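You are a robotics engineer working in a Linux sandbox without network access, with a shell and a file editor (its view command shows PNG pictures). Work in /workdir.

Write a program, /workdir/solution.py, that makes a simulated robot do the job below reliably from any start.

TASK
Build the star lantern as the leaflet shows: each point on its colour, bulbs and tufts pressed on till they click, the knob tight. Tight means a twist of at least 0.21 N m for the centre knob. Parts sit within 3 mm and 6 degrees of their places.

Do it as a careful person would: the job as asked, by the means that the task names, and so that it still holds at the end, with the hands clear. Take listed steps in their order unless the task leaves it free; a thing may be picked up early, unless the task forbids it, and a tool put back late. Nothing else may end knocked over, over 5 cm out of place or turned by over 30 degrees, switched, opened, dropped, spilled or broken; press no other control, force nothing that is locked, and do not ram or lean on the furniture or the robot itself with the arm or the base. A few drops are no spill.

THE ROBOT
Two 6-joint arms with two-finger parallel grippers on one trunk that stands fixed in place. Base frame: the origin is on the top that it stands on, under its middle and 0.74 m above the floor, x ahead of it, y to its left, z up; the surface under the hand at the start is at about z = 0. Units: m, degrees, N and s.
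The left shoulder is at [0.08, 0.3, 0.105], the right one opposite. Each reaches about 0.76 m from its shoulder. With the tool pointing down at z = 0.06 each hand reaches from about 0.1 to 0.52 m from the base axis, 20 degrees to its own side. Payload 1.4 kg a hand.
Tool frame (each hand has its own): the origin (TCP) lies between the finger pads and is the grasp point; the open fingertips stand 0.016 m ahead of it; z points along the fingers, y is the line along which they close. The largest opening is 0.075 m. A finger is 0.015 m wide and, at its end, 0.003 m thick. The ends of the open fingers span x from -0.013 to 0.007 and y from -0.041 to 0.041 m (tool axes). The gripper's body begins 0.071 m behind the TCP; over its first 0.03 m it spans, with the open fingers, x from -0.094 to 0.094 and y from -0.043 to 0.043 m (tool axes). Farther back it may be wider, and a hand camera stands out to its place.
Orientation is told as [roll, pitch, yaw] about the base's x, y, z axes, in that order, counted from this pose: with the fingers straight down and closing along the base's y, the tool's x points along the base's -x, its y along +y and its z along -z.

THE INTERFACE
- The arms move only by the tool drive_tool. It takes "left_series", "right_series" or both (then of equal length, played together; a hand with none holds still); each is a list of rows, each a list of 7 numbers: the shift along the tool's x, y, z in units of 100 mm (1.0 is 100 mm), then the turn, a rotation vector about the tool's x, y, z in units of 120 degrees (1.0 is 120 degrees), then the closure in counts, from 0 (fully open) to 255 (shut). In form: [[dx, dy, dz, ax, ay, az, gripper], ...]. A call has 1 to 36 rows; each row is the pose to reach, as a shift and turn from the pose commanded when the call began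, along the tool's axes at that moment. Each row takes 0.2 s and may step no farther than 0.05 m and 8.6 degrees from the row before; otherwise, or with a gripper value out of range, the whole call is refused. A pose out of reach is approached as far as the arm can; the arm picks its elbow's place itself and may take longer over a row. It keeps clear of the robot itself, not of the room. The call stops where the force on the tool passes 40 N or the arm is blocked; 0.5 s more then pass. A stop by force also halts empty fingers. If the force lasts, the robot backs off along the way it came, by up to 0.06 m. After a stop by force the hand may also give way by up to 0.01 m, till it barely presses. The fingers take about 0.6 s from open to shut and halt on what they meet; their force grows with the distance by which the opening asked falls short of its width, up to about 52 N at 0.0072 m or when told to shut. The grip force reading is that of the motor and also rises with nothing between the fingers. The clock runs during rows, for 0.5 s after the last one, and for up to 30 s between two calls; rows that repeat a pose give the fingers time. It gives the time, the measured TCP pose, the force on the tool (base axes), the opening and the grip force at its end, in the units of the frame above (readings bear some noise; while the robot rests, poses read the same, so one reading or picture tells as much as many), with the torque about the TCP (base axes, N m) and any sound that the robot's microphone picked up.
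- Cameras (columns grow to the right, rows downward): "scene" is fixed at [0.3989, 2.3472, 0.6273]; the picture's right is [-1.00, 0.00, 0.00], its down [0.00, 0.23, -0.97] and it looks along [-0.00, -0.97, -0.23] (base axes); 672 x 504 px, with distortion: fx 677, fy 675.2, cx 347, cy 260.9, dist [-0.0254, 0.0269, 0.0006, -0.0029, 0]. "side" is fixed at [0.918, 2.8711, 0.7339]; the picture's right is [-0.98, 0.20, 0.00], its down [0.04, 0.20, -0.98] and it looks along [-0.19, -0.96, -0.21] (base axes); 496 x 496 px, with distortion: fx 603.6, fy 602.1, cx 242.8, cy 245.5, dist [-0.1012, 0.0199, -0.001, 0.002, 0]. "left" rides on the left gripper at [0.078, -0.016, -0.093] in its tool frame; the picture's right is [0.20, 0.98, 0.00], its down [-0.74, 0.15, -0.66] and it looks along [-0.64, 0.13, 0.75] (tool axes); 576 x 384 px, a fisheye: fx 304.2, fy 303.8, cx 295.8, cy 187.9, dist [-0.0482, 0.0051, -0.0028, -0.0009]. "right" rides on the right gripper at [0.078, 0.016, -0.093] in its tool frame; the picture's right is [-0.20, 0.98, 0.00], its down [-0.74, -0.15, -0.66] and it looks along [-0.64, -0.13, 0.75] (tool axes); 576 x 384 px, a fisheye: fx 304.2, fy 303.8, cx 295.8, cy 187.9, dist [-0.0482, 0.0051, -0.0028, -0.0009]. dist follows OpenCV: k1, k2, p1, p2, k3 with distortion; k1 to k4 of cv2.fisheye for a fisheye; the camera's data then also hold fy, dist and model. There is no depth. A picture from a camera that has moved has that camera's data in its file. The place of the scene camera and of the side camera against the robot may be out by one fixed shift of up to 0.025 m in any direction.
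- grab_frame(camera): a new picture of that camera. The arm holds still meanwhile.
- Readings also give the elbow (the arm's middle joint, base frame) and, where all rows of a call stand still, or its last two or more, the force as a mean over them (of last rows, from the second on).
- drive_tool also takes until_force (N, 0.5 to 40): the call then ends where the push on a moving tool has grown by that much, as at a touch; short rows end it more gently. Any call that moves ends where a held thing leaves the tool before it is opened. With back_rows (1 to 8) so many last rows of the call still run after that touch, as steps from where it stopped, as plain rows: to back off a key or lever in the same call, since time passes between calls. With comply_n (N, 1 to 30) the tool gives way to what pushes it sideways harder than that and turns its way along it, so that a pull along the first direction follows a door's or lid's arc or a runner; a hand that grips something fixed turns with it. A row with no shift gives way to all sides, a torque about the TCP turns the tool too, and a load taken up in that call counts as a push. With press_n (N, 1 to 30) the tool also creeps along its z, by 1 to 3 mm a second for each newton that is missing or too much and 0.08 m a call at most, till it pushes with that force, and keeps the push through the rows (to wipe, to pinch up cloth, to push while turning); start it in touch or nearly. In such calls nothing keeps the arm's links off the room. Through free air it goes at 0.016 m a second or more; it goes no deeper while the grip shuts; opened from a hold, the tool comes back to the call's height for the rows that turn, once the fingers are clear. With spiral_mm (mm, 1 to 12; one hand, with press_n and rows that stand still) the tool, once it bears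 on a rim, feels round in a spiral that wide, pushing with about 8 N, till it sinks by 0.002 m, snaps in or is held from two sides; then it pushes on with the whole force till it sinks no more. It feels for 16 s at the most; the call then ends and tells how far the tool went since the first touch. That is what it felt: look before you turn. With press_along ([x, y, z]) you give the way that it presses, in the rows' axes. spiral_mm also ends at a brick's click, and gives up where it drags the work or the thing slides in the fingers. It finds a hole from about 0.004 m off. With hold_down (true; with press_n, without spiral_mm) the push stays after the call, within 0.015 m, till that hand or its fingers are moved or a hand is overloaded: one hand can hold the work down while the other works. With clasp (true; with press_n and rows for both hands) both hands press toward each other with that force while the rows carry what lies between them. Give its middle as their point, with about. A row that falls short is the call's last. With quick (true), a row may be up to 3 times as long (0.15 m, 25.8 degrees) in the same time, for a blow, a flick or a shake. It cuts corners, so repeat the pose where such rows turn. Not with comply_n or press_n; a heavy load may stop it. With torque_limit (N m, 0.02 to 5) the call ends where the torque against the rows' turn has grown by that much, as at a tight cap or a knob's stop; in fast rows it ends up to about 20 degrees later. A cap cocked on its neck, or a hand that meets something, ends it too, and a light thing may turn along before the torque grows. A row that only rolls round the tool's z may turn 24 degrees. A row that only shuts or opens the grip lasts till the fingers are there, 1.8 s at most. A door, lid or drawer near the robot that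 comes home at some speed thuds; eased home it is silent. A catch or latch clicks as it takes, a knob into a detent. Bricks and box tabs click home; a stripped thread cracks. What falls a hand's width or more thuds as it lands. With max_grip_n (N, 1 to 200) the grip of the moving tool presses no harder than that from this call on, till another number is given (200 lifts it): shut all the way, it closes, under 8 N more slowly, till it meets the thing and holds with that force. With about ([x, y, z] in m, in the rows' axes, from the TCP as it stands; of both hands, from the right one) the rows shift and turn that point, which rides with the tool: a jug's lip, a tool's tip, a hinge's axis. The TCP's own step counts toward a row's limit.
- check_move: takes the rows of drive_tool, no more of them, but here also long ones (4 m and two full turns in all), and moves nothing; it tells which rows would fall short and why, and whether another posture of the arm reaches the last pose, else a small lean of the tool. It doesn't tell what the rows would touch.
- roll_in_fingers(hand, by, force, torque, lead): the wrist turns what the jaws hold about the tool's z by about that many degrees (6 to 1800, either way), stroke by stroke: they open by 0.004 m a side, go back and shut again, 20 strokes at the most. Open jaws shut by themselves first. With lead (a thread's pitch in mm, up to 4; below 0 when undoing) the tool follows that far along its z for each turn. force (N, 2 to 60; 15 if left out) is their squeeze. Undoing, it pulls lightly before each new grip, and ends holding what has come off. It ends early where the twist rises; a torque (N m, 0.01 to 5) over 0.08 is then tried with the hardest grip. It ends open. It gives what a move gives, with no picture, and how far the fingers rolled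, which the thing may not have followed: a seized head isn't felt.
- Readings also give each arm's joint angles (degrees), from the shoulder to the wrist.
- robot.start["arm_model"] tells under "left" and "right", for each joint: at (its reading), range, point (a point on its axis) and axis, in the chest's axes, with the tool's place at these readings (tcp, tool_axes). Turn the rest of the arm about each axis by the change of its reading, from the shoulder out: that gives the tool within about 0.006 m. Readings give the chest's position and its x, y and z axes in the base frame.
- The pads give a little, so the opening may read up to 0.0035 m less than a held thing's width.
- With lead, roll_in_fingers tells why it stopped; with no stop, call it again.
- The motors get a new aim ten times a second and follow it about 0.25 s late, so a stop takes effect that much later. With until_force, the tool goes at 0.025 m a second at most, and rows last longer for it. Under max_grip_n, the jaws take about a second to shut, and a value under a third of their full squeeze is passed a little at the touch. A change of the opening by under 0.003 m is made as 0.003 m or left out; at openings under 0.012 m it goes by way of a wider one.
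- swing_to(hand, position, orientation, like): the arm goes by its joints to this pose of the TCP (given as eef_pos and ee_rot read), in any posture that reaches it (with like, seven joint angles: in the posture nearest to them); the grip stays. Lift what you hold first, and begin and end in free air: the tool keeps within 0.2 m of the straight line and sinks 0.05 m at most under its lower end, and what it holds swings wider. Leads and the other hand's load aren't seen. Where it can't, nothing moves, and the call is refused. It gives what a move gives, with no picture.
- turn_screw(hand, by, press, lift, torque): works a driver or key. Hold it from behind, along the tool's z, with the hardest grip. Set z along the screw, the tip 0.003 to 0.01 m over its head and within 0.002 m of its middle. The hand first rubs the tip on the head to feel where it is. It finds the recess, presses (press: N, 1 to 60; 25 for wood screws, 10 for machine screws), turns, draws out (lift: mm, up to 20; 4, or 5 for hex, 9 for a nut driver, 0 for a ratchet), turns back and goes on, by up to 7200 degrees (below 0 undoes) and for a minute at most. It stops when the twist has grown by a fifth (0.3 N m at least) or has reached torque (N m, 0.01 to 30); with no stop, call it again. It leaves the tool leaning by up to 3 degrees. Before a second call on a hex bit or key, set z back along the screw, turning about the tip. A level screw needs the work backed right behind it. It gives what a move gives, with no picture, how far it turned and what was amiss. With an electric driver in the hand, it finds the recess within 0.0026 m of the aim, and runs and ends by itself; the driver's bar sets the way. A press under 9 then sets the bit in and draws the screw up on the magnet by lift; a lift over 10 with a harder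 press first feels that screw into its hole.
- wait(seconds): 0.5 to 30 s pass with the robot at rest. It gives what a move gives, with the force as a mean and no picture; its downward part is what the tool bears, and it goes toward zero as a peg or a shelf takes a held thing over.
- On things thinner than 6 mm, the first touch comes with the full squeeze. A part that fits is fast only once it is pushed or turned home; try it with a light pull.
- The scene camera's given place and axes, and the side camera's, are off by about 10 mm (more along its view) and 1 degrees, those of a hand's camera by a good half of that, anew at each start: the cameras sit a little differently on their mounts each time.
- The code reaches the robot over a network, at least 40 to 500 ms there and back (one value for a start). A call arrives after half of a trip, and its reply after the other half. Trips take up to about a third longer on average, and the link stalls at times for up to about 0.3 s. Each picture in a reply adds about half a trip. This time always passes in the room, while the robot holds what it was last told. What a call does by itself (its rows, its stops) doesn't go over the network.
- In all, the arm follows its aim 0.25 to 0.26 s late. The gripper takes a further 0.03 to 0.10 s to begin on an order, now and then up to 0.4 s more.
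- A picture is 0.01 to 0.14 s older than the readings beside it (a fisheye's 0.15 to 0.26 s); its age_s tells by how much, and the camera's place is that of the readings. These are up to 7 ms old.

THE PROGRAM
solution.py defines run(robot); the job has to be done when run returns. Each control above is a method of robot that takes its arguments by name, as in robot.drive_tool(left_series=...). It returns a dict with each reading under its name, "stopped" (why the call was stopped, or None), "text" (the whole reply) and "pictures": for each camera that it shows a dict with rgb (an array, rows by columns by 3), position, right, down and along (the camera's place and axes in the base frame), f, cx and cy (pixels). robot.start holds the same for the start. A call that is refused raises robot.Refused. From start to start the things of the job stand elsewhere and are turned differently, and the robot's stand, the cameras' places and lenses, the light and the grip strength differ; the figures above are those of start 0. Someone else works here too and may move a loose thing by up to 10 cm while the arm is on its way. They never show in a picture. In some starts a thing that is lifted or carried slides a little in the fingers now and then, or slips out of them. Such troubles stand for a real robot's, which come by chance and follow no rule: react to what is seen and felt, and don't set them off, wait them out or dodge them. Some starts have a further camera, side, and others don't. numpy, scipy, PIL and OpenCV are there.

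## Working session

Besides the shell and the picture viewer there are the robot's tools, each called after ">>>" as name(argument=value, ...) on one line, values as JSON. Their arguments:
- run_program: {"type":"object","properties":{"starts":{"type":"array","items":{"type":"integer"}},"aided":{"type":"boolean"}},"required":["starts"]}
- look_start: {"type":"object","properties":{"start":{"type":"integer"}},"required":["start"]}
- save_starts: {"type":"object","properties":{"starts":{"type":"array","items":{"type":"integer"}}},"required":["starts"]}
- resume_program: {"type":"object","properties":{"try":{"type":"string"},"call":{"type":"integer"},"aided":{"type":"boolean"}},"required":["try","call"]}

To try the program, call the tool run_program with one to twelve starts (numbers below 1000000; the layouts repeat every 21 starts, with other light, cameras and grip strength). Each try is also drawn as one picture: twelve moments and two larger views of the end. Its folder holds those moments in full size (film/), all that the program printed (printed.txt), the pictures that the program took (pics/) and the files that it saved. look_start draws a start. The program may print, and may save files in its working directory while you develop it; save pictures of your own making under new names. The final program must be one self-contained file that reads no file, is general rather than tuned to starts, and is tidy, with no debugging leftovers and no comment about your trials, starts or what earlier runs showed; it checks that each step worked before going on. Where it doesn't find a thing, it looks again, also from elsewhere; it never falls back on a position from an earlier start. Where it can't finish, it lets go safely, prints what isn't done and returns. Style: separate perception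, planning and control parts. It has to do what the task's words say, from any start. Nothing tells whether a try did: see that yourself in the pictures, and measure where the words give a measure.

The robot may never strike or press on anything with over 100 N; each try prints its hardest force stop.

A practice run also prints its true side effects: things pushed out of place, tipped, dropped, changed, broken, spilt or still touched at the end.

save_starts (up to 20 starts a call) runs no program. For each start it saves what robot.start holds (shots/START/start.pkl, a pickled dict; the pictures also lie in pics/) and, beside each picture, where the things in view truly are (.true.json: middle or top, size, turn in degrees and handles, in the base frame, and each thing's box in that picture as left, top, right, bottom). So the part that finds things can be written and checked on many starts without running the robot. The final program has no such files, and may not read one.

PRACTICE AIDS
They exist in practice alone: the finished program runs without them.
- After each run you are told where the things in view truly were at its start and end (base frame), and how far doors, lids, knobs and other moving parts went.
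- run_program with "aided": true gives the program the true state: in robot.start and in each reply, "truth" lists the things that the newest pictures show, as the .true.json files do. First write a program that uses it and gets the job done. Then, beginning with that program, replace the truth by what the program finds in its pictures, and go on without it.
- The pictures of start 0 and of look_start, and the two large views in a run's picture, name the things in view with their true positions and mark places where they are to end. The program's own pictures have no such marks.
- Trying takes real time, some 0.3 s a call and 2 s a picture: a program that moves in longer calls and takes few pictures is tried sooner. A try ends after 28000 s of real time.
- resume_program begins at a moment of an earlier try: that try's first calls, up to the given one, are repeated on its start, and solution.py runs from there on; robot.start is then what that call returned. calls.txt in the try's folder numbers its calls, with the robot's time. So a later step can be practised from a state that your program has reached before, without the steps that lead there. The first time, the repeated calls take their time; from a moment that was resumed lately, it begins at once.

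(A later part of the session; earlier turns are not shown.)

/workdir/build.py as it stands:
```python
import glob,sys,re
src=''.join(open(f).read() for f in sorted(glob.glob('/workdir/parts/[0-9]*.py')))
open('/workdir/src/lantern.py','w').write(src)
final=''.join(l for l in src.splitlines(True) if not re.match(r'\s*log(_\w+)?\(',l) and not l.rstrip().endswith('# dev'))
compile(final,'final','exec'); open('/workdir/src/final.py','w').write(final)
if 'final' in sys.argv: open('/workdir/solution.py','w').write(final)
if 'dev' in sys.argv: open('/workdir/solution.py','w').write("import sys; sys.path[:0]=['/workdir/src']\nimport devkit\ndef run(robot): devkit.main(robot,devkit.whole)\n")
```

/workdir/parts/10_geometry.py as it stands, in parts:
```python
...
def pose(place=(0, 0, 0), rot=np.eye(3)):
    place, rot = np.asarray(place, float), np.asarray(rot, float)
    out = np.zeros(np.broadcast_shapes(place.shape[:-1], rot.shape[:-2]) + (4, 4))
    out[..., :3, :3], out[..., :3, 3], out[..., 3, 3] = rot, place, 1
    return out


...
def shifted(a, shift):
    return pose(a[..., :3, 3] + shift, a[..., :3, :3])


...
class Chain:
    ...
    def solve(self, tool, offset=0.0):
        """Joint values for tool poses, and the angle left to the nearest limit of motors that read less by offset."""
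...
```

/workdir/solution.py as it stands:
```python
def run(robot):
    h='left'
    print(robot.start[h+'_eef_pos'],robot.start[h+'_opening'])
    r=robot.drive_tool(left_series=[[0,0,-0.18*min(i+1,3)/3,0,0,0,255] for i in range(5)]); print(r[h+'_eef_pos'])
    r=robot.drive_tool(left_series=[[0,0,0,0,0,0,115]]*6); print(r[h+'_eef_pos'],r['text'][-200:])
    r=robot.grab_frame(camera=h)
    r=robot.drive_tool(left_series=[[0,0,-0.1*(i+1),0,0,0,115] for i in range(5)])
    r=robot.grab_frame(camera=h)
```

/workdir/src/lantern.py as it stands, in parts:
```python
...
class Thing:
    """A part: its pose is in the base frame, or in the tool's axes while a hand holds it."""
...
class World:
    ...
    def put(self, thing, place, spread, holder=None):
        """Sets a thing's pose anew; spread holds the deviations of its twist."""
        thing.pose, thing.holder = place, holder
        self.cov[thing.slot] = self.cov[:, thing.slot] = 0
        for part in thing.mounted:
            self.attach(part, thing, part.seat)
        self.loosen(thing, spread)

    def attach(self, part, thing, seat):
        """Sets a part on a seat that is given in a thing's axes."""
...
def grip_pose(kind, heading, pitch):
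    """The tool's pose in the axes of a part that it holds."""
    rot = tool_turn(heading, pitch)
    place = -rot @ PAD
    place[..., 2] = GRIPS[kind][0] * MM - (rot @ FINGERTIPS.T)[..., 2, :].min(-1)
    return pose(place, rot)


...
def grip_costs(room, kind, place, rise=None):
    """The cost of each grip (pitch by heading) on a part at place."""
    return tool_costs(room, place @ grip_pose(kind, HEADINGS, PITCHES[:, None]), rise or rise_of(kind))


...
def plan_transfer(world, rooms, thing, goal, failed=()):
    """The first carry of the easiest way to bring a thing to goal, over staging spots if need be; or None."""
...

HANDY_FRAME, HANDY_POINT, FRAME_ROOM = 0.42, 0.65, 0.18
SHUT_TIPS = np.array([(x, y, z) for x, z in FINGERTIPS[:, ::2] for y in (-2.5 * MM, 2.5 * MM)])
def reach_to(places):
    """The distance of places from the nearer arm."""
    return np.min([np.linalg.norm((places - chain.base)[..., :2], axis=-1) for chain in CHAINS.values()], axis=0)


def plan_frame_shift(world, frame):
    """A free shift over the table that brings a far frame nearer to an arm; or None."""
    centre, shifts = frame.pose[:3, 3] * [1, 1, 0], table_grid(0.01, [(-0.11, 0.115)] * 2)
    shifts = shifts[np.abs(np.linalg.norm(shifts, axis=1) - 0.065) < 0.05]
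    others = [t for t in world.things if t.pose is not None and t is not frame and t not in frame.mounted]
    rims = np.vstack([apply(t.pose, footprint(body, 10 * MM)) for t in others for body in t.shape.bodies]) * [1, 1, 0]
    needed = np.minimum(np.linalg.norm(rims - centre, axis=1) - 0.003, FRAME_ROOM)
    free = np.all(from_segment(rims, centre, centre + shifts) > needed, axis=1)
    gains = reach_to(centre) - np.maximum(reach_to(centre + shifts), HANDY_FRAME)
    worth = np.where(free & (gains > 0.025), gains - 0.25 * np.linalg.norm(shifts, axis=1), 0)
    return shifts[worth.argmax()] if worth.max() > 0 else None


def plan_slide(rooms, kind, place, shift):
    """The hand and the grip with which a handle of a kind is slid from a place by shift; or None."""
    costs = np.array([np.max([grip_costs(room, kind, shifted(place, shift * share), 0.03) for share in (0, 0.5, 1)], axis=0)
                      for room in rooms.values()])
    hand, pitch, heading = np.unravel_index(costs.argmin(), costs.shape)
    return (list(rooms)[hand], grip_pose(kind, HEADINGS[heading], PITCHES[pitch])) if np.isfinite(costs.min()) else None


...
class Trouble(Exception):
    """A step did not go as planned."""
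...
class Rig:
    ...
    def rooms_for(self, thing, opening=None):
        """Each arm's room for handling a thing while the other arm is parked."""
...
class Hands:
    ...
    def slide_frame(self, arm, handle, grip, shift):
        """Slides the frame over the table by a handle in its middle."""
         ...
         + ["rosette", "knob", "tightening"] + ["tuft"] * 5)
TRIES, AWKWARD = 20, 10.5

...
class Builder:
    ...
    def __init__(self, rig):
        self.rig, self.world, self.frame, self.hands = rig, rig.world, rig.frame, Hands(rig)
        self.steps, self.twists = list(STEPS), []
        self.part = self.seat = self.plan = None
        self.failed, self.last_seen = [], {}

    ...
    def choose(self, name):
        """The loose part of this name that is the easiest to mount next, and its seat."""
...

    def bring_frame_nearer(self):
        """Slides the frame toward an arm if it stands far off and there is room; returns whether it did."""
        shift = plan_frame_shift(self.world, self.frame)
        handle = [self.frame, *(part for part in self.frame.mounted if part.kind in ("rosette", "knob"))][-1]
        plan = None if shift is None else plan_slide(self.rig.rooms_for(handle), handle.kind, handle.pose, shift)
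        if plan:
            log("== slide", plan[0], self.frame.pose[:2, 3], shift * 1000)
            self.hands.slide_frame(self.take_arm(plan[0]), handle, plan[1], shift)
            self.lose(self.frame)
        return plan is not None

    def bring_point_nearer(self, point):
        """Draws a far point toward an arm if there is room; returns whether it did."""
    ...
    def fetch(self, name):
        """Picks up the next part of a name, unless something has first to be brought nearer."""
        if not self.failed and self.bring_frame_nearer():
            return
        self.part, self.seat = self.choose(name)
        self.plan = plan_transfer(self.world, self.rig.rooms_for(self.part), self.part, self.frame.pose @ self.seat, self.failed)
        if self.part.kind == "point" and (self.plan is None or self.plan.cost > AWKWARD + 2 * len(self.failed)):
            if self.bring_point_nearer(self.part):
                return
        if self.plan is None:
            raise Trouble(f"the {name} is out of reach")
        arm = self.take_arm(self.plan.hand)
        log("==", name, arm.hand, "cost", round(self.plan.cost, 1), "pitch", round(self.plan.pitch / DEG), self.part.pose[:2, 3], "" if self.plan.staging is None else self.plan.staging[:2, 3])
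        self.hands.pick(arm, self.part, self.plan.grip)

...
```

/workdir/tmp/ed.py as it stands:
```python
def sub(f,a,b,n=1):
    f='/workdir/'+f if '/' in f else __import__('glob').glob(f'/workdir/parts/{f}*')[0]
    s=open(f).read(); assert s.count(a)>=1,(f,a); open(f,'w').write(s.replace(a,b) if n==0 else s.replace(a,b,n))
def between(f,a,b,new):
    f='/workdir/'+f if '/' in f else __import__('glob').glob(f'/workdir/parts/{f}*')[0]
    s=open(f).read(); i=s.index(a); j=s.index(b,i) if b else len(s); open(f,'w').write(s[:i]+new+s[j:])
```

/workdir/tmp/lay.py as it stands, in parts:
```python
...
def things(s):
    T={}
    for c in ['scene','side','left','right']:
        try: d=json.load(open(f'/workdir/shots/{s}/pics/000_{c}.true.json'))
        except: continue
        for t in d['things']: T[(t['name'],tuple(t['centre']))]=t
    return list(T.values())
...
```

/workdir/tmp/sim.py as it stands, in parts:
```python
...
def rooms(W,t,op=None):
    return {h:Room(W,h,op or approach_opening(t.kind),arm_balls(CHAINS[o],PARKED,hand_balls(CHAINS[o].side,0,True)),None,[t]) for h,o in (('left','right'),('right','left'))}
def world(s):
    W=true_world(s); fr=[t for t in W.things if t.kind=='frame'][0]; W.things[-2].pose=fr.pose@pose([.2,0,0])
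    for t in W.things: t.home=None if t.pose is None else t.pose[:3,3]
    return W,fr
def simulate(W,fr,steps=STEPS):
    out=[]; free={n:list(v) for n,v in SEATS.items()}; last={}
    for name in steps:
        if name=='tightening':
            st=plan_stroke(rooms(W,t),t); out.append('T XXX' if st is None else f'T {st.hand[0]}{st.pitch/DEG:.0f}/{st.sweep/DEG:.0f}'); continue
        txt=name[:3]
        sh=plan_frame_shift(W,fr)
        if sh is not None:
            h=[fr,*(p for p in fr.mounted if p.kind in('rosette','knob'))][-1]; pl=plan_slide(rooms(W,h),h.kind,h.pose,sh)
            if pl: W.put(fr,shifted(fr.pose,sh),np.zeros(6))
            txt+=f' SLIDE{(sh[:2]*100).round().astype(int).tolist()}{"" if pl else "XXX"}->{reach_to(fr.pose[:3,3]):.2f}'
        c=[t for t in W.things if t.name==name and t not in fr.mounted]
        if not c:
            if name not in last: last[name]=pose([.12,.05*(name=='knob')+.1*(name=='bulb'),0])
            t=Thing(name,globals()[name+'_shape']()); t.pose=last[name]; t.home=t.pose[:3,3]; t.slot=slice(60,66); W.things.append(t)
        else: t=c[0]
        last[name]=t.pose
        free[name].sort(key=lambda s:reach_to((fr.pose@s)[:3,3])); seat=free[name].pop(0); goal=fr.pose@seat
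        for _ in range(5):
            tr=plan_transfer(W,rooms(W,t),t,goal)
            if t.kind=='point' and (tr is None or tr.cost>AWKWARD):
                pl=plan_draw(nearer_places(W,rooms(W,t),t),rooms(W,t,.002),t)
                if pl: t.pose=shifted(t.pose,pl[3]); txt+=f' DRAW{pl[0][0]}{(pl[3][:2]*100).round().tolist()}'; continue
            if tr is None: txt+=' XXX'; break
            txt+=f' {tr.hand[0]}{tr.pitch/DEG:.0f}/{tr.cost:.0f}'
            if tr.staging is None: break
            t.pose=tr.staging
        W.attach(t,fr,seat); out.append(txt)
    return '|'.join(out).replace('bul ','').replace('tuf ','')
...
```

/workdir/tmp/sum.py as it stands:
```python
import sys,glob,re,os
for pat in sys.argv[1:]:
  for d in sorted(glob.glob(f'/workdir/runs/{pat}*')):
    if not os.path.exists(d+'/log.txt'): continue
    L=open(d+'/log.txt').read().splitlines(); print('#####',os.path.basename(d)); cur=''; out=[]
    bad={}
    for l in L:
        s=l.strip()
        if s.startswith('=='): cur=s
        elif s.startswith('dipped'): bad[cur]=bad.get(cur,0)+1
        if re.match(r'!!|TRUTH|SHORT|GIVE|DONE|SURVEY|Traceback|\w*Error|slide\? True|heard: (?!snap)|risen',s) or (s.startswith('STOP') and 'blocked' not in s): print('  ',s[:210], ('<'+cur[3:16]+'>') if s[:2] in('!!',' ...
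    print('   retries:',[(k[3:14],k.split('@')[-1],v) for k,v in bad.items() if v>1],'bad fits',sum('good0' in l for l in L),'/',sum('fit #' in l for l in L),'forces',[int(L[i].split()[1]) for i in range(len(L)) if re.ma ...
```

```bash
cd /workdir && cat > tmp/t6.py <<'E'
import sys; sys.path[:0]=['/workdir/src','/workdir/tmp']
from sim import *
for s in range(21):
    W,fr=world(s); out=[]
    def worst(name,t):
        best=[]
        for seat in SEATS[name]:
            o=[]
            for h,r in rooms(W,t).items():
                c=grip_costs(r,t.kind,fr.pose@seat); i=np.unravel_index(c.argmin(),c.shape); a=r.arm.solve(fr.pose@seat@grip_pose(t.kind,HEADINGS[i[1]],PITCHES[i[0]]))[0]/DEG
                o.append((c.min(),f'{name[:3]} {h[0]}{c.min():.1f} p{PITCHES[i[0]]/DEG:.0f} j{a[2]:.0f}/{a[3]:.0f}'))
            best.append(min(o))
        return max(best)[1]
    for name in ['bulb']+STEPS[5:12]+['tuft']:
        c=[t for t in W.things if t.name==name]
        if c: t=c[0]
        else: t=Thing(name,globals()[name+'_shape']()); t.slot=slice(60,66); t.pose=pose([0,1,0]); W.things.append(t)
        if name in('bulb','red point','white point','knob','tuft'): out.append(worst(name,t))
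        if name not in('bulb','tuft'): W.attach(t,fr,SEATS[name][0])
    print(s,f'{reach_to(fr.pose[:3,3]):.3f}',' | '.join(out))
E
python tmp/t6.py
```

```text
0 0.427 bul l0.8 p20 j66/52 | red l0.4 p25 j71/49 | whi l0.4 p25 j78/46 | kno l0.7 p20 j81/54 | tuf l2.1 p30 j47/54
1 0.511 bul r1.3 p35 j61/37 | red r0.4 p25 j73/48 | whi r1.0 p35 j61/41 | kno r1.0 p30 j68/47 | tuf l5.0 p50 j48/23
2 0.429 bul l0.9 p20 j66/52 | red l0.4 p25 j70/50 | whi l0.4 p25 j77/47 | kno l0.7 p20 j81/54 | tuf l2.7 p30 j44/56
3 0.431 bul l0.9 p20 j66/53 | red l0.4 p25 j70/50 | whi l0.4 p25 j76/47 | kno l0.7 p20 j80/54 | tuf l3.1 p40 j49/52
4 0.442 bul l0.9 p25 j73/44 | red l0.4 p25 j67/50 | whi l0.5 p25 j69/50 | kno l0.7 p20 j76/55 | tuf l4.0 p40 j43/54
5 0.294 bul l0.8 p10 j126/48 | red l0.1 p15 j98/52 | whi l0.2 p15 j109/50 | kno l0.6 p15 j111/54 | tuf l0.9 p10 j143/54
6 0.425 bul l0.8 p20 j68/52 | red l0.4 p25 j72/49 | whi l0.4 p25 j78/46 | kno l0.7 p20 j82/54 | tuf l2.4 p30 j45/55
7 0.416 bul l0.8 p20 j72/50 | red l0.3 p25 j76/47 | whi l0.3 p20 j71/54 | kno l0.7 p20 j85/53 | tuf l1.9 p30 j51/53
8 0.392 bul l0.8 p15 j72/55 | red l0.2 p20 j76/53 | whi l0.2 p20 j81/51 | kno l0.7 p15 j85/58 | tuf l1.0 p25 j56/55
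9 0.552 bul r1.9 p45 j69/22 | red r0.6 p30 j69/44 | whi r1.4 p45 j67/26 | kno r1.3 p35 j61/44 | tuf linf p-30 j14/110
10 0.233 bul l1.0 p10 j138/53 | red l0.1 p15 j113/49 | whi l0.2 p15 j119/49 | kno l0.7 p15 j123/56 | tuf l4.9 p5 j148/61
11 0.444 bul l0.9 p25 j70/45 | red l0.5 p30 j75/42 | whi l0.5 p25 j69/50 | kno l0.7 p20 j75/56 | tuf l4.5 p45 j47/50
12 0.439 bul l0.9 p25 j72/45 | red l0.5 p30 j76/41 | whi l0.4 p25 j74/48 | kno l0.7 p20 j77/55 | tuf l3.1 p40 j48/51
13 0.382 bul l0.8 p15 j77/53 | red l0.2 p20 j80/51 | whi l0.2 p20 j83/50 | kno l0.7 p15 j89/57 | tuf l0.9 p20 j53/58
14 0.240 bul l0.9 p10 j138/53 | red l0.1 p15 j112/49 | whi l0.2 p15 j117/49 | kno l0.7 p15 j122/55 | tuf l2.7 p5 j147/59
15 0.436 bul l0.9 p20 j65/53 | red l0.4 p25 j69/50 | whi l0.4 p25 j71/49 | kno l0.7 p20 j78/55 | tuf l3.4 p40 j47/52
16 0.499 bul l1.1 p30 j64/42 | red r0.3 p20 j71/55 | whi r0.7 p35 j69/38 | kno r0.9 p25 j63/55 | tuf l3.2 p45 j55/27
17 0.402 bul l0.8 p20 j79/47 | red l0.2 p20 j74/54 | whi l0.3 p20 j75/53 | kno l0.7 p15 j82/59 | tuf l1.4 p25 j49/58
18 0.430 bul l0.9 p20 j66/52 | red l0.4 p25 j71/49 | whi l0.4 p25 j75/47 | kno l0.7 p20 j80/54 | tuf l3.4 p40 j48/53
19 0.499 bul r1.2 p35 j67/35 | red r0.4 p25 j77/47 | whi r0.8 p35 j66/40 | kno r0.9 p25 j62/55 | tuf l4.7 p50 j53/21
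20 0.421 bul l0.8 p20 j70/51 | red l0.3 p25 j73/48 | whi l0.3 p20 j70/55 | kno l0.7 p20 j83/53 | tuf l2.0 p30 j49/53
```

```bash
cd /workdir/tmp && python - <<'E'
from ed import *
sub('57','HANDY_FRAME, HANDY_POINT, FRAME_ROOM = 0.42, 0.65, 0.18','FAIR_REACH, BEST_REACH, HANDY_POINT, FRAME_ROOM = (0.22, 0.42), (0.3, 0.38), 0.65, 0.18')
sub('57','''def plan_frame_shift(world, frame):
    """A free shift over the table that brings a far frame nearer to an arm; or None."""
''','''def plan_frame_shift(world, frame, band):
    """A free shift over the table that brings the frame's distance from an arm toward a band; or None."""
    def misfit(places):
        return np.abs(reach_to(places) - np.clip(reach_to(places), *band))

''')
sub('57','gains = reach_to(centre) - np.maximum(reach_to(centre + shifts), HANDY_FRAME)','gains = misfit(centre) - misfit(centre + shifts)')
sub('57','''    return shifts[worth.argmax()] if''','''    worth[np.linalg.norm(centre + shifts, axis=1) < min(np.linalg.norm(centre), 0.3)] = 0
    return shifts[worth.argmax()] if''')
between('70','    def bring_frame_nearer','        handle =','''    def shift_frame(self, band):
        """Slides the frame toward a band of distances from an arm, if there is room; returns whether it did."""
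        shift = plan_frame_shift(self.world, self.frame, band) if self.slides_left else None
''')
sub('70','''            self.hands.slide_frame(''','''            self.slides_left -= 1
            self.hands.slide_frame(''')
between('70','        if not self.failed and self.bring_frame_nearer','        if self.plan is None:\n            raise Trouble(f"the {name} is out','''        self.part, self.seat = self.choose(name)
        rooms, goal, self.plan = self.rig.rooms_for(self.part), self.frame.pose @ self.seat, None
        awkward = min(grip_costs(room, self.part.kind, goal).min() for room in rooms.values()) > AWKWARD_SEAT
        if self.shift_frame(BEST_REACH if awkward or len(self.failed) > 2 else FAIR_REACH):
            return
        self.plan = plan_transfer(self.world, rooms, self.part, goal, self.failed)
        if self.part.kind == "point" and (self.plan is None or self.plan.cost > AWKWARD_CARRY + 2 * len(self.failed)):
            if self.bring_point_nearer(self.part):
                return
''')
sub('70','TRIES, AWKWARD = 20, 10.5','TRIES, SLIDES, AWKWARD_SEAT, AWKWARD_CARRY = 20, 8, 2.5, 10.5')
sub('70','self.failed, self.last_seen = [], {}','self.failed, self.last_seen, self.slides_left = [], {}, SLIDES')
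sub('tmp/sim.py','''        sh=plan_frame_shift(W,fr)
        if sh is not None:
            h=[fr,*(p for p in fr.mounted if p.kind in('rosette','knob'))][-1]; pl=plan_slide(rooms(W,h),h.kind,h.pose,sh)
            if pl: W.put(fr,shifted(fr.pose,sh),np.zeros(6))
            txt+=f' SLIDE{(sh[:2]*100).round().astype(int).tolist()}{"" if pl else "XXX"}->{reach_to(fr.pose[:3,3]):.2f}'
''','')
sub('tmp/sim.py','''        for _ in range(5):
''','''        for _ in range(8):
            goal=fr.pose@seat
            sh=plan_frame_shift(W,fr,BEST_REACH if min(grip_costs(r,t.kind,goal).min() for r in rooms(W,t).values())>AWKWARD_SEAT else FAIR_REACH)
            if sh is not None:
                h=[fr,*(p for p in fr.mounted if p.kind in('rosette','knob'))][-1]; pl=plan_slide(rooms(W,h),h.kind,h.pose,sh)
                if pl: W.put(fr,shifted(fr.pose,sh),np.zeros(6))
                txt+=f' SLIDE{(sh[:2]*100).round().astype(int).tolist()}{"" if pl else "XXX"}->{reach_to(fr.pose[:3,3]):.2f}'
                if pl: continue
''')
sub('tmp/sim.py','tr.cost>AWKWARD)','tr.cost>AWKWARD_CARRY)')
sub('tmp/sim.py',"pose([.12,.05*(name=='knob')+.1*(name=='bulb'),0])","pose([.2,.05*(name=='knob')+.1*(name=='bulb'),0])")
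E
cd .. && python build.py dev && (python tmp/sim.py 1 4 10 20 > tmp/s1.txt & python tmp/sim.py 11 14 16 19 > tmp/s2.txt; wait; cat tmp/s1.txt tmp/s2.txt | sed 's/ l/ /g')
```

```text
1 r15/2|r20/2|l25/2|r30/2|r35/2|yel r20/1|red SLIDE[-4, -2]->0.47 DRAWr[-9.0, -5.0] r55/8 r20/0|whi r30/3|blu 65/10 35/2|gre r65/10 r20/1|ros r15/1|kno r20/2|T r30/135|r15/1|r10/1|l15/1|r20/1|l45/6 32s
4 5/2|l10/2|r35/3|l15/2|l20/3|yel 20/1|red 40/3|whi 25/1|blu 20/1|gre 60/8 15/1|ros 35/1|kno 20/2|T 20/150|l15/1|l10/1|l20/1|l20/1|SLIDE[-6, 2]->0.38 20/1 12s
10 15/2|l15/2|l15/1|l15/1|l15/1|yel 15/1|red 15/0|whi 20/0|blu 15/1|gre 20/4 10/1|ros 25/1|kno 15/1|T 10/195|SLIDE[1, 11]->0.29 10/1|l15/1|l10/1|l10/1|l15/1 16s
20 10/1|l10/1|l10/1|l15/1|l20/1|yel 20/1|red 35/2|whi 25/1|blu 20/1|gre 45/7 15/1|ros r0/4 15/0|kno 20/1|T 15/165|l15/1|l10/1|l15/1|l20/1|r30/8 30/3 29s
11 r40/3|l10/3|l15/2|l20/2|l25/2|yel 25/1|red 40/3|whi 25/1|blu 15/0|gre 55/8 15/1|ros 35/1|kno 20/2|T 20/135|l15/1|l10/1|l20/1|l25/1|SLIDE[-6, 3]->0.38 20/1 15s
14 10/1|l10/1|l10/1|l10/1|l10/1|yel 15/1|red 15/0|whi 15/0|blu 15/1|gre 25/5 10/1|ros 30/1|kno 15/1|T 10/195|SLIDE[2, 10]->0.30 15/1|l15/1|l10/1|l10/1|l15/1 16s
16 20/2|r30/2|l15/2|l25/3|r40/3|yel r20/0|red DRAWr[-9.0, -6.0] r55/8 r25/1|whi 45/3|blu DRAWl[-8.0, 3.0] 60/7|gre r65/9 25/1|ros r25/3|kno r25/3|T r30/120|r15/1|SLIDE[-7, -1]->0.44 r15/1|l15/1|r15/1|l30/3 30s
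19 r30/2|r25/2|r20/2|r30/3|r30/3|yel r20/0|red DRAWr[-8.0, -6.0] r60/8 r25/1|whi 15/4 r35/1|blu 55/9 40/2|gre r60/9 25/1|ros r25/2|kno r25/3|T r30/120|r30/1|r15/1|SLIDE[-8, -2]->0.42 15/1|r15/1|r30/3 29s
```

>>> run_program(starts=[25,31,32,37], aided=true)

```text
start 25: the program ran to its end; ended at 2672 s after 1335 calls; force stops 0; side effects: none; picture: runs/032_start25/film.png
truly, at the start (base frame, m): star frame middle [0.489, 0.174, 0.039], turned -137.0 degrees; red star point middle [0.648, 0.372, 0.032], turned 53.0 degrees; yellow star point middle [0.339, -0.039, 0.032], turned -41.0 degrees; green star point middle [0.755, 0.302, 0.032], turned 54.0 degrees; blue star point middle [0.421, 0.486, 0.032], turned 47.0 degrees; white star point middle [0.294, -0.148, 0.032], turned -43.0 degrees; centre rosette middle [0.185, -0.205, 0.009], turned -138.0 degrees; lantern bulb middle [0.176, 0.214, 0.022], turned -142.0 degrees; lantern bulb middle [0.143, 0.188, 0.022], turned -142.0 degrees; lantern bulb middle [0.109, 0.162, 0.022], turned -142.0 degrees; lantern bulb middle [0.076, 0.136, 0.022], turned -142.0 degrees; tinsel tuft middle [0.303, 0.095, 0.014], turned -104.0 degrees; tinsel tuft middle [0.192, 0.057, 0.014], turned -141.0 degrees; tinsel tuft middle [0.243, 0.02, 0.014], turned -109.0 degrees; tinsel tuft middle [0.121, 0.057, 0.014], turned -144.0 degrees; tinsel tuft middle [0.111, -0.125, 0.014], turned -131.0 degrees
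truly, at the end (base frame, m): star frame middle [0.489, 0.175, 0.039], turned -137.0 degrees; red star point middle [0.542, 0.117, 0.038], turned -47.0 degrees; yellow star point middle [0.443, 0.105, 0.038], turned -119.0 degrees; green star point middle [0.402, 0.197, 0.038], turned 169.0 degrees; blue star point middle [0.475, 0.263, 0.038], turned 96.0 degrees; white star point middle [0.562, 0.215, 0.038], turned 25.0 degrees; centre rosette middle [0.485, 0.179, 0.062], turned -88.0 degrees; lantern bulb middle [0.42, 0.193, 0.03], turned -152.0 degrees; tinsel tuft middle [0.303, 0.095, 0.014], turned -104.0 degrees; tinsel tuft middle [0.192, 0.057, 0.014], turned -141.0 degrees; tinsel tuft middle [0.243, 0.02, 0.014], turned -109.0 degrees; tinsel tuft middle [0.121, 0.057, 0.014], turned -144.0 degrees; tinsel tuft middle [0.111, -0.125, 0.014], turned -131.0 degrees; centre knob middle [0.051, -0.077, 0.011], turned -95.0 degrees; bulb block middle [0.114, 0.162, 0.008], turned -143.0 degrees

start 31: the program ran to its end; ended at 1308 s after 735 calls; force stops 0; side effects: none; picture: runs/032_start31/film.png
truly, at the start (base frame, m): star frame middle [0.292, 0.361, 0.039], turned -85.0 degrees; red star point middle [0.295, 0.608, 0.032], turned 95.0 degrees; yellow star point middle [0.389, 0.116, 0.032], turned -10.0 degrees; green star point middle [0.436, 0.617, 0.032], turned 87.0 degrees; blue star point middle [0.188, 0.663, 0.032], turned 97.0 degrees; white star point middle [0.424, -0.004, 0.032], turned -3.0 degrees; centre rosette middle [0.404, -0.122, 0.009], turned -119.0 degrees; lantern bulb middle [0.082, 0.134, 0.022], turned -75.0 degrees; lantern bulb middle [0.104, 0.053, 0.022], turned -75.0 degrees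; lantern bulb middle [0.114, 0.013, 0.022], turned -75.0 degrees; tinsel tuft middle [0.23, 0.142, 0.014], turned -64.0 degrees; tinsel tuft middle [0.289, 0.152, 0.014], turned -87.0 degrees; tinsel tuft middle [0.221, 0.083, 0.014], turned -97.0 degrees; tinsel tuft middle [0.238, 0.013, 0.014], turned -100.0 degrees; tinsel tuft middle [0.254, -0.089, 0.014], turned -63.0 degrees; centre knob middle [0.184, 0.017, 0.011], turned -92.0 degrees
truly, at the end (base frame, m): star frame middle [0.292, 0.36, 0.039], turned -85.0 degrees; red star point middle [0.371, 0.367, 0.038], turned 5.0 degrees; yellow star point middle [0.319, 0.281, 0.038], turned -67.0 degrees; green star point middle [0.222, 0.304, 0.038], turned -139.0 degrees; blue star point middle [0.213, 0.403, 0.038], turned 149.0 degrees; white star point middle [0.305, 0.442, 0.038], turned 77.0 degrees; centre rosette middle [0.285, 0.359, 0.062], turned -107.0 degrees; lantern bulb middle [0.236, 0.316, 0.03], turned 26.0 degrees; lantern bulb middle [0.351, 0.365, 0.03], turned 96.0 degrees; tinsel tuft middle [0.23, 0.142, 0.014], turned -64.0 degrees; tinsel tuft middle [0.289, 0.152, 0.014], turned -87.0 degrees; tinsel tuft middle [0.221, 0.083, 0.014], turned -97.0 degrees; tinsel tuft middle [0.238, 0.013, 0.014], turned -100.0 degrees; tinsel tuft middle [0.254, -0.089, 0.014], turned -63.0 degrees; centre knob middle [0.184, 0.017, 0.011], turned -92.0 degrees; lantern leaflet middle [0.603, 0.411, 0.133], turned -92.0 degrees

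start 32: the program ran to its end; ended at 1432 s after 896 calls; force stops 0; side effects: none; picture: runs/032_start32/film.png
truly, at the start (base frame, m): star frame middle [0.482, 0.143, 0.039], turned -137.0 degrees; red star point middle [0.658, 0.405, 0.032], turned 41.0 degrees; yellow star point middle [0.391, -0.08, 0.032], turned -46.0 degrees; green star point middle [0.741, 0.308, 0.032], turned 26.0 degrees; blue star point middle [0.39, 0.41, 0.032], turned 63.0 degrees; white star point middle [0.285, -0.145, 0.032], turned -42.0 degrees; centre rosette middle [0.178, -0.211, 0.009], turned -137.0 degrees; lantern bulb middle [0.139, 0.213, 0.022], turned -102.0 degrees; lantern bulb middle [0.13, 0.172, 0.022], turned -102.0 degrees; lantern bulb middle [0.122, 0.13, 0.022], turned -102.0 degrees; lantern bulb middle [0.113, 0.089, 0.022], turned -102.0 degrees; lantern bulb middle [0.105, 0.048, 0.022], turned -102.0 degrees; tinsel tuft middle [0.312, 0.042, 0.014], turned -137.0 degrees; tinsel tuft middle [0.239, 0.014, 0.014], turned -151.0 degrees; tinsel tuft middle [0.295, -0.039, 0.014], turned -148.0 degrees; tinsel tuft middle [0.175, -0.04, 0.014], turned -165.0 degrees
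truly, at the end (base frame, m): star frame middle [0.441, 0.193, 0.039], turned -150.0 degrees; red star point middle [0.481, 0.126, 0.038], turned -60.0 degrees; yellow star point middle [0.382, 0.136, 0.038], turned -132.0 degrees; green star point middle [0.36, 0.234, 0.038], turned 156.0 degrees; blue star point middle [0.446, 0.284, 0.038], turned 84.0 degrees; white star point middle [0.521, 0.217, 0.038], turned 13.0 degrees; centre rosette middle [0.246, 0.096, 0.009], turned -52.0 degrees; tinsel tuft middle [0.312, 0.042, 0.014], turned -137.0 degrees; tinsel tuft middle [0.239, 0.014, 0.014], turned -151.0 degrees; tinsel tuft middle [0.28, 0.001, 0.014], turned -159.0 degrees; tinsel tuft middle [0.175, -0.04, 0.014], turned -165.0 degrees; tinsel tuft middle [0.138, -0.113, 0.014], turned -146.0 degrees; centre knob middle [0.107, -0.035, 0.011], turned -133.0 degrees; bulb block middle [0.122, 0.13, 0.008], turned -101.0 degrees

start 37: the program ran to its end; ended at 1896 s after 1095 calls; force stops 0; side effects: none; picture: runs/032_start37/film.png
truly, at the start (base frame, m): star frame middle [0.482, -0.041, 0.039], turned 179.0 degrees; red star point middle [0.789, -0.043, 0.032], turned 5.0 degrees; yellow star point middle [0.265, -0.116, 0.032], turned -98.0 degrees; green star point middle [0.761, -0.168, 0.032], turned -3.0 degrees; blue star point middle [0.757, 0.083, 0.032], turned -2.0 degrees; white star point middle [0.146, -0.122, 0.032], turned -91.0 degrees; centre rosette middle [0.038, -0.117, 0.009], turned 169.0 degrees; lantern bulb middle [0.357, 0.162, 0.022], turned 163.0 degrees; lantern bulb middle [0.317, 0.175, 0.022], turned 163.0 degrees; lantern bulb middle [0.277, 0.187, 0.022], turned 163.0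 degrees; lantern bulb middle [0.236, 0.2, 0.022], turned 163.0 degrees; lantern bulb middle [0.196, 0.212, 0.022], turned 163.0 degrees; tinsel tuft middle [0.286, 0.031, 0.014], turned 165.0 degrees; tinsel tuft middle [0.23, 0.052, 0.014], turned -167.0 degrees; tinsel tuft middle [0.222, 0.005, 0.014], turned 171.0 degrees; tinsel tuft middle [0.172, 0.094, 0.014], turned -155.0 degrees
truly, at the end (base frame, m): star frame middle [0.472, -0.051, 0.039], turned 180.0 degrees; red star point middle [0.471, -0.13, 0.038], turned -91.0 degrees; yellow star point middle [0.392, -0.07, 0.038], turned -162.0 degrees; green star point middle [0.423, 0.024, 0.038], turned 126.0 degrees; blue star point middle [0.522, 0.023, 0.038], turned 53.0 degrees; white star point middle [0.551, -0.071, 0.038], turned -18.0 degrees; centre rosette middle [0.471, -0.045, 0.062], turned 32.0 degrees; lantern bulb middle [0.511, 0.008, 0.03], turned 157.0 degrees; lantern bulb middle [0.534, -0.066, 0.03], turned 98.0 degrees; lantern bulb middle [0.409, -0.065, 0.03], turned 135.0 degrees; lantern bulb middle [0.433, 0.009, 0.03], turned 126.0 degrees; tinsel tuft middle [0.6, -0.004, 0.025], turned 168.0 degrees; tinsel tuft middle [0.55, -0.155, 0.025], turned 154.0 degrees; tinsel tuft middle [0.472, 0.09, 0.025], turned -158.0 degrees; tinsel tuft middle [0.392, -0.154, 0.025], turned 138.0 degrees; tinsel tuft middle [0.343, -0.002, 0.025], turned 79.0 degrees
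```

```bash
cd /workdir; python tmp/sum.py 032 | cut -c1-220 | awk '{k=substr($0,1,45)} k==p{n++; next} {if(n)print "      x"n; n=0; p=k; print}'
```

```text
##### 032_start25
   SURVEY leaflet [ 0.2 -0.1] 0, red  1, whit 2, blue 1, gree 2, yell 2, rose 2, knob 999, tuft 1, tuft 1, tuft 2, tuft 2, tuft 1, bulb 299, bulb 0, bulb 14, bulb 42, bulb 1 
   !! TROUBLE the bulb is not where it was @175 <bulb left cos>
   SHORT [-0.49 -1.14  4.33 -2.92  1.77 -0.76] 
   TRUTH lantern bulb [0.61, 0.205, 0.134] -22.0 tilt 56 [0.115, 0.153] 
   TRUTH yellow star point [0.443, 0.105, 0.038] -119.0 tilt 0 [0.006, 0.069] 
   TRUTH red star point [0.443, 0.091, 0.173] 24.0 tilt 50 [0.096, 0.25] 
   TRUTH white star point [0.561, 0.215, 0.038] 25.0 tilt 0 [0.006, 0.069] 
   TRUTH blue star point [0.475, 0.264, 0.038] 96.0 tilt 0 [0.006, 0.069] 
   TRUTH green star point [0.408, 0.398, 0.032] 78.0 tilt 0 [0.0, 0.063] 
   TRUTH green star point [0.402, 0.197, 0.038] 169.0 tilt 0 [0.006, 0.069] 
   !! TROUBLE the rosette sits askew @496 <rosette left >
   !! TROUBLE the fingers did not close on the rosette @511 <rosette left >
      x4
   STOP stopped in row 3 (left hand): the held thing left the tool; the commanded pose is now the measured one <rosette left >
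   !! TROUBLE stopped in row 3 (left hand): the held thing left the tool; the commanded pose is now the measured one @586 <rosette left >
   !! TROUBLE the rosette is not to be seen @656 <rosette left >
      x11
   GIVE UP the rosette fails again and again ['rosette', 'knob', 'tightening', 'tuft', 'tuft', 'tuft', 'tuft', 'tuft'] 
   retries: [] bad fits 19 / 1077 forces [22, 22, 22, 22, 22] ['checkpoint 474 left 8 cpu 82']
##### 032_start31
   SURVEY leaflet [0.22 0.01] -3, red  2, whit 1, blue 2, gree 1, yell 2, rose 2, knob 2, tuft 1, tuft 2, tuft 2, tuft 1, tuft 1, bulb 999, bulb 999, bulb 999, bulb 999, bulb 999 
   TRUTH yellow star point [0.319, 0.283, 0.038] -67.0 tilt 0 [0.006, 0.069] 
   TRUTH red star point [0.37, 0.368, 0.038] 5.0 tilt 0 [0.006, 0.069] 
   TRUTH white star point [0.304, 0.443, 0.038] 77.0 tilt 0 [0.006, 0.069] 
   TRUTH blue star point [0.213, 0.404, 0.038] 149.0 tilt 0 [0.006, 0.069] 
   TRUTH green star point [0.222, 0.305, 0.038] -139.0 tilt 0 [0.006, 0.069] 
   !! TROUBLE the rosette sits askew @421 <rosette left >
   slide? True [-1.54 -0.81  5.84 -4.92 -5.78 -0.68] <rosette left >
   !! TROUBLE the rosette sits askew @450 <rosette left >
   slide? True [-0.33 -0.24  1.62 -7.73 -2.27 -0.09] <rosette left >
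   !! TROUBLE the rosette sits askew @477 <rosette left >
   !! TROUBLE the fingers did not close on the rosette @489 <rosette left >
      x6
   slide? True [ -2.86  -1.05  11.16  -2.9  -11.02   6.24] <rosette left >
   !! TROUBLE the rosette sits askew @591 <rosette left >
   !! TROUBLE the fingers did not close on the rosette @605 <rosette left >
   slide? True [-0.31 -1.35  8.97 -6.4  -0.79  1.06] <rosette left >
   slide? True [ 0.38 -2.15  1.54 18.49  2.45  0.87] <rosette left >
   slide? True [ 0.27 -0.12  1.    9.01  1.6   0.15] <rosette left >
   !! TROUBLE the rosette has come down beside its seat @707 <rosette left >
   !! TROUBLE the rosette sits askew @720 <rosette left >
   !! TROUBLE the fingers did not close on the rosette @732 <rosette left >
   GIVE UP the rosette fails again and again ['rosette', 'knob', 'tightening', 'tuft', 'tuft', 'tuft', 'tuft', 'tuft'] 
   retries: [('bulb left c', '100', 2), ('rosette lef', '607', 8)] bad fits 11 / 857 forces [22, 27, 22, 27, 22] ['checkpoint 393 left 8 cpu 73']
##### 032_start32
   SURVEY leaflet [0.19 0.01] 4, red  1, whit 3, blue 1, gree 1, yell 2, rose 4, knob 999, tuft 2, tuft 1, tuft 2, tuft 85, tuft 3, bulb 2, bulb 2, bulb 3, bulb 3, bulb 3 
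   TRUTH yellow star point [0.436, 0.074, 0.038] -120.0 tilt 0 [0.006, 0.069] 
   TRUTH red star point [0.597, 0.066, 0.173] 52.0 tilt 65 [0.095, 0.252] 
   TRUTH red star point [0.535, 0.085, 0.038] -48.0 tilt 0 [0.006, 0.069] 
   SHORT [-0.95 -0.9   4.27 -1.65 -0.46 -1.05] 
   TRUTH white star point [0.555, 0.183, 0.038] 25.0 tilt 0 [0.006, 0.069] 
   TRUTH blue star point [0.468, 0.232, 0.038] 96.0 tilt 0 [0.006, 0.069] 
   TRUTH green star point [0.389, 0.342, 0.032] 63.0 tilt 0 [0.0, 0.063] 
   TRUTH green star point [0.395, 0.165, 0.038] 168.0 tilt 0 [0.006, 0.069] 
   STOP stopped in row 11 (left hand): the held thing left the tool; the commanded pose is now the measured one <rosette left >
   !! TROUBLE stopped in row 11 (left hand): the held thing left the tool; the commanded pose is now the measured one @503 <rosette left >
   TRUTH centre rosette [0.313, -0.074, 0.009] -118.0 tilt 0 [0.0, 0.018] 
   !! TROUBLE the rosette sits askew @552 <rosette left >
   !! TROUBLE the fingers did not close on the rosette @568 <rosette left >
      x6
   slide? True [-1.14  1.34  8.04 -3.53 -2.18  1.63] <rosette left >
   !! TROUBLE the rosette sits askew @709 <rosette left >
   !! TROUBLE the rosette has come down beside its seat @741 <rosette left >
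   TRUTH centre rosette [0.483, 0.144, 0.085] -85.0 tilt 34 [0.044, 0.126] 
   !! TROUBLE the rosette has come down beside its seat @832 <rosette left >
   TRUTH centre rosette [0.415, -0.081, 0.067] -84.0 tilt 25 [0.033, 0.101] 
   !! TROUBLE something lies under the rosette @840 <rosette left >
   STOP stopped in row 5 (left hand): the held thing left the tool; the commanded pose is now the measured one <rosette left >
   TRUTH centre rosette [0.424, -0.08, 0.009] -81.0 tilt 0 [0.0, 0.018] 
   TRUTH star frame [0.441, 0.193, 0.039] -150.0 tilt 0 [-0.001, 0.078] 
   TRUTH red star point [0.481, 0.126, 0.038] -60.0 tilt 0 [0.006, 0.069] 
   TRUTH yellow star point [0.382, 0.136, 0.038] -132.0 tilt 0 [0.006, 0.069] 
   TRUTH green star point [0.36, 0.234, 0.038] 156.0 tilt 0 [0.006, 0.069] 
   TRUTH blue star point [0.446, 0.284, 0.038] 84.0 tilt 0 [0.006, 0.069] 
   TRUTH white star point [0.521, 0.217, 0.038] 13.0 tilt 0 [0.006, 0.069] 
   TRUTH centre rosette [0.246, 0.096, 0.009] -52.0 tilt 0 [0.0, 0.018] 
   GIVE UP the rosette fails again and again ['rosette', 'knob', 'tightening', 'tuft', 'tuft', 'tuft', 'tuft', 'tuft'] 
   retries: [('rosette lef', '657', 3), ('rosette lef', '711', 9)] bad fits 55 / 878 forces [22, 22, 22, 22, 22] ['checkpoint 476 left 8 cpu 64']
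##### 032_start37
   TRUTH yellow star point [0.22, -0.173, 0.032] -97.0 tilt 0 [0.0, 0.063] 
   SURVEY leaflet [0.21 0.04] 2, red point MISSING, whit 1, blue 2, gree 2, yell 3, rose 2, knob 999, tuft 1, tuft 2, tuft 1, tuft 1, tuft 69, bulb 1, bulb 1, bulb 1, bulb 2, bulb 1 
   !! TROUBLE the yellow point is not where it was @264 <yellow point >
   TRUTH star frame [0.471, -0.051, 0.039] 180.0 tilt 0 [-0.001, 0.078] 
   TRUTH yellow star point [0.392, -0.07, 0.038] -162.0 tilt 0 [0.006, 0.069] 
   TRUTH red star point [0.699, -0.087, 0.032] 5.0 tilt 0 [0.0, 0.063] 
   TRUTH red star point [0.507, 0.165, 0.032] 0.0 tilt 0 [0.0, 0.063] 
   TRUTH red star point [0.47, -0.13, 0.038] -91.0 tilt 0 [0.006, 0.069] 
   TRUTH white star point [0.377, -0.116, 0.341] 1.0 tilt 53 [0.269, 0.413] 
   SHORT [ 0.19 -3.13  7.09 -4.47 -0.96  0.66] 
   TRUTH white star point [0.55, -0.071, 0.038] -18.0 tilt 0 [0.006, 0.069] 
   TRUTH blue star point [0.231, -0.121, 0.032] -52.0 tilt 0 [0.0, 0.063] 
   TRUTH blue star point [0.521, 0.023, 0.038] 53.0 tilt 0 [0.006, 0.069] 
   TRUTH green star point [0.455, 0.179, 0.032] 51.0 tilt 0 [0.0, 0.063] 
   TRUTH green star point [0.422, 0.024, 0.038] 126.0 tilt 0 [0.006, 0.069] 
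   risen 0.57 
   DONE 
   retries: [('yellow poin', '298', 2), ('red point l', '415', 2)] bad fits 14 / 768 forces [27, 22, 22, 27, 27, 10, 10, 10, 10, 16] ['checkpoint 1094 left 0 cpu 183']
```

```bash
cd /workdir && for r in 25 31; do awk '/== rosette/{p=1} p' runs/032_start$r/log.txt | grep -v "trim\|point good1" | head -44 | cut -c1-125; echo; done
```

```text
  == rosette left cost 1.40 pitch 35 [ 0.18 -0.21]  @474
   fit #476 rosette good1 m0.95 t0.98 n93 [ 1.15  2.   -0.98 -0.11 -0.36  0.01]
   fit #478 rosette good1 m0.93 t0.93 n90 [-0.62  1.22 -3.23  0.03  1.08 -0.42]
   fit #480 rosette good1 m0.93 t0.84 n88 [-0.99  1.15 -3.69 -0.09  1.12 -0.39]
  miss 0.83 
   fit #482 rosette good1 m0.99 t0.83 n84 [ 0.03  0.99 -3.54  0.16  0.22 -0.17]
  grip off [ 0.97  0.34  2.11  0.22 -0.09 -0.15] 
  opening 0.0265 38.90 
   fit #485 rosette good1 m0.88 t0.87 n81 [ 0.1   0.96 -3.48  0.06 -0.66  0.03]
  held [ 0.82  0.04  1.7   0.04 -0.19 -0.12] 
   fit #487 frame good1 m0.85 t0.58 n95 [-1.3  -0.13 -0.04  0.01 -0.13  0.02]
   fit #487 rosette good1 m0.88 t0.91 n82 [ 0.15  0.54 -4.08  1.63 -0.37  0.24]
  seat rosette [ 0.05  0.36 27.64  0.09  0.19  0.  ]
   fit #489 frame good1 m0.81 t0.70 n32 [ 0.02 -0.    0.04  0.   -0.01  0.01]
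   fit #489 rosette good1 m0.91 t0.92 n82 [ 0.12  0.58 -3.85  1.44 -0.38  0.17]
  miss 0.14 
  dipped rosette [ 0.02  0.3  24.61  0.09  0.66  0.  ]
  seat rosette [ 3.32  0.27 14.4   0.04  1.52  0.  ]
   fit #496 rosette good0 m0.45 t0.63 n96 [ 1.07 -1.63 -7.35 -3.48 -0.42 -0.46]
  seat rosette [ 3.7   0.01 14.8   0.04  1.56  0.  ]
  released False 
  !! TROUBLE the rosette sits askew @496
  == rosette left cost 0.60 pitch 20 [0.49 0.17]  @498
   fit #500 frame good1 m0.84 t0.70 n119 [ 0.41 -0.24 -0.28  0.03  0.1  -0.04]
   fit #500 rosette good1 m0.94 t0.94 n99 [  1.91 -14.11   3.12  -1.23  -0.12  -0.48]
   fit #502 frame good1 m0.80 t0.70 n101 [ 0.6   0.18  0.28 -0.02  0.03  0.03]
   fit #502 rosette good1 m0.97 t0.94 n94 [ 0.46 -6.7  14.84 -0.87  1.18 -1.04]
   fit #504 frame good1 m0.82 t0.70 n93 [ 0.25  0.02  0.22 -0.    0.05 -0.01]
   fit #504 rosette good1 m0.90 t0.94 n89 [ 0.05 -5.42 15.61 -0.28  0.82 -0.81]
  miss 2.20 
   fit #507 frame good1 m0.81 t0.70 n96 [ 0.02  0.02  0.17 -0.    0.01 -0.  ]
   fit #507 rosette good1 m0.92 t0.96 n90 [-0.08 -4.55 16.48 -0.77  0.48 -0.55]
  miss 0.93 
   fit #509 frame good1 m0.88 t0.70 n97 [ 0.06  0.1   0.13 -0.01  0.02 -0.02]
   fit #509 rosette good1 m0.91 t0.97 n86 [-0.16 -3.82 16.9  -1.03  0.19 -0.56]
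  grip off [ 1.3   0.07  2.08  0.13  0.62 -0.3 ] 
  opening 0.0000 5.90 
  !! TROUBLE the fingers did not close on the rosette @511
  == rosette left cost 2.10 pitch 20 [0.47 0.18]  @513
   fit #515 frame good1 m0.84 t0.70 n114 [-0.04 -0.72 -0.53  0.11 -0.02  0.03]
   fit #515 rosette good1 m0.94 t0.94 n98 [-0.43 -3.7  16.82 -1.3  -0.7   0.24]
   fit #517 frame good1 m0.83 t0.70 n96 [ 0.41 -0.19  0.08  0.03  0.05  0.01]
   fit #517 rosette good1 m0.91 t0.95 n94 [ 0.3  -5.9  14.04 -0.95 -0.04 -0.4 ]
   fit #519 frame good1 m0.83 t0.70 n95 [ 0.11  0.32  0.27 -0.05  0.02 -0.01]

  == rosette left cost 1.20 pitch 25 [ 0.41 -0.13]  @393
   fit #395 rosette good1 m0.97 t0.97 n101 [ 2.2   1.9   0.53 -0.24 -0.29 -0.05]
   fit #397 rosette good1 m0.91 t0.97 n85 [-2.43  0.   -2.87  0.01  1.5  -0.61]
   fit #399 rosette good1 m0.91 t0.97 n80 [-1.02  0.6  -2.32 -0.03  0.86 -0.18]
  miss 3.82 
   fit #403 rosette good1 m0.99 t0.94 n84 [-0.12  0.63 -2.37 -0.03 -0.18  0.09]
  miss 0.82 
   fit #405 rosette good1 m0.93 t0.97 n80 [-0.18  0.44 -2.37 -0.08  0.19 -0.03]
  grip off [-0.29  0.38  1.67  0.13  0.31 -0.13] 
  opening 0.0258 34.80 
   fit #408 rosette good1 m0.91 t0.92 n78 [ 0.15  0.57 -2.87  0.31 -0.51  0.17]
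  held [ 0.1   0.09  1.66 -0.16 -0.29  0.02] 
   fit #410 frame good1 m0.84 t0.70 n122 [-0.55  0.14  0.3  -0.02  0.07 -0.05]
   fit #410 rosette good1 m0.94 t0.91 n78 [ 0.03  0.45 -2.82  0.2  -0.41  0.02]
  seat rosette [-0.91  0.39 28.16  0.21  0.17  0.  ]
   fit #412 frame good1 m0.66 t0.70 n70 [ 0.06  0.01 -0.   -0.    0.02 -0.  ]
   fit #412 rosette good1 m0.94 t0.91 n78 [-0.    0.41 -2.78  0.24 -0.38  0.02]
  miss 1.80 
   fit #414 frame good1 m0.71 t0.70 n68 [ 0.04 -0.02 -0.    0.    0.02  0.  ]
   fit #414 rosette good1 m0.95 t0.91 n78 [-0.02  0.4  -2.78  0.23 -0.34 -0.03]
  miss 0.45 
  dipped rosette [-0.23  0.32 23.85  0.67  0.93  0.  ]
  seat rosette [0.73 1.25 4.73 3.18 5.55 0.  ]
   fit #421 frame good1 m0.83 t0.70 n111 [-0.   -0.07  0.21  0.02  0.02 -0.  ]
   fit #421 rosette good1 m0.93 t0.92 n98 [-1.08 -5.09  1.24 -4.33 -2.32 -3.28]
  seat rosette [-3.97 -1.    5.01  3.15  5.49  0.  ]
  released True 
  !! TROUBLE the rosette sits askew @421
  == rosette left cost 0.70 pitch 15 [0.28 0.35]  @423
   fit #425 frame good1 m0.82 t0.70 n162 [ 0.07 -0.13  0.03  0.02 -0.03  0.04]
   fit #425 rosette good1 m0.94 t0.92 n98 [ 0.   -1.53  5.78 -4.47 -2.85 -2.63]
   fit #427 frame good1 m0.80 t0.70 n149 [ 0.17 -0.31 -0.07  0.05  0.    0.04]
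   fit #427 rosette good1 m0.92 t0.91 n95 [ 0.11 -1.72  4.91 -4.21 -2.59 -3.1 ]
   fit #429 frame good1 m0.72 t0.80 n139 [-0.02 -0.16 -0.14  0.02 -0.01  0.03]
   fit #429 rosette good1 m0.89 t0.90 n87 [ 0.07 -1.4   4.98 -4.39 -2.52 -3.13]
  miss 0.81 
   fit #431 frame good1 m0.69 t0.85 n140 [-0.06  0.09 -0.02 -0.01 -0.01 -0.  ]
   fit #431 rosette good1 m0.90 t0.92 n82 [ 0.01 -0.87  5.09 -4.22 -2.55 -2.99]
  grip off [-0.23 -0.06  1.58  0.    0.79  0.2 ] 
  opening 0.0258 34.80 
   fit #434 frame good1 m0.82 t0.47 n157 [-0.19 -0.33 -0.13  0.04 -0.06  0.04]
  slide? True [-1.54 -0.81  5.84 -4.92 -5.78 -0.68] 
   fit #434 rosette good1 m0.96 t0.92 n83 [-1.54 -0.81  5.84 -4.92 -5.78 -0.68]
  held [-3.03 -0.41  5.56  0.65 -4.95  1.92] 
```

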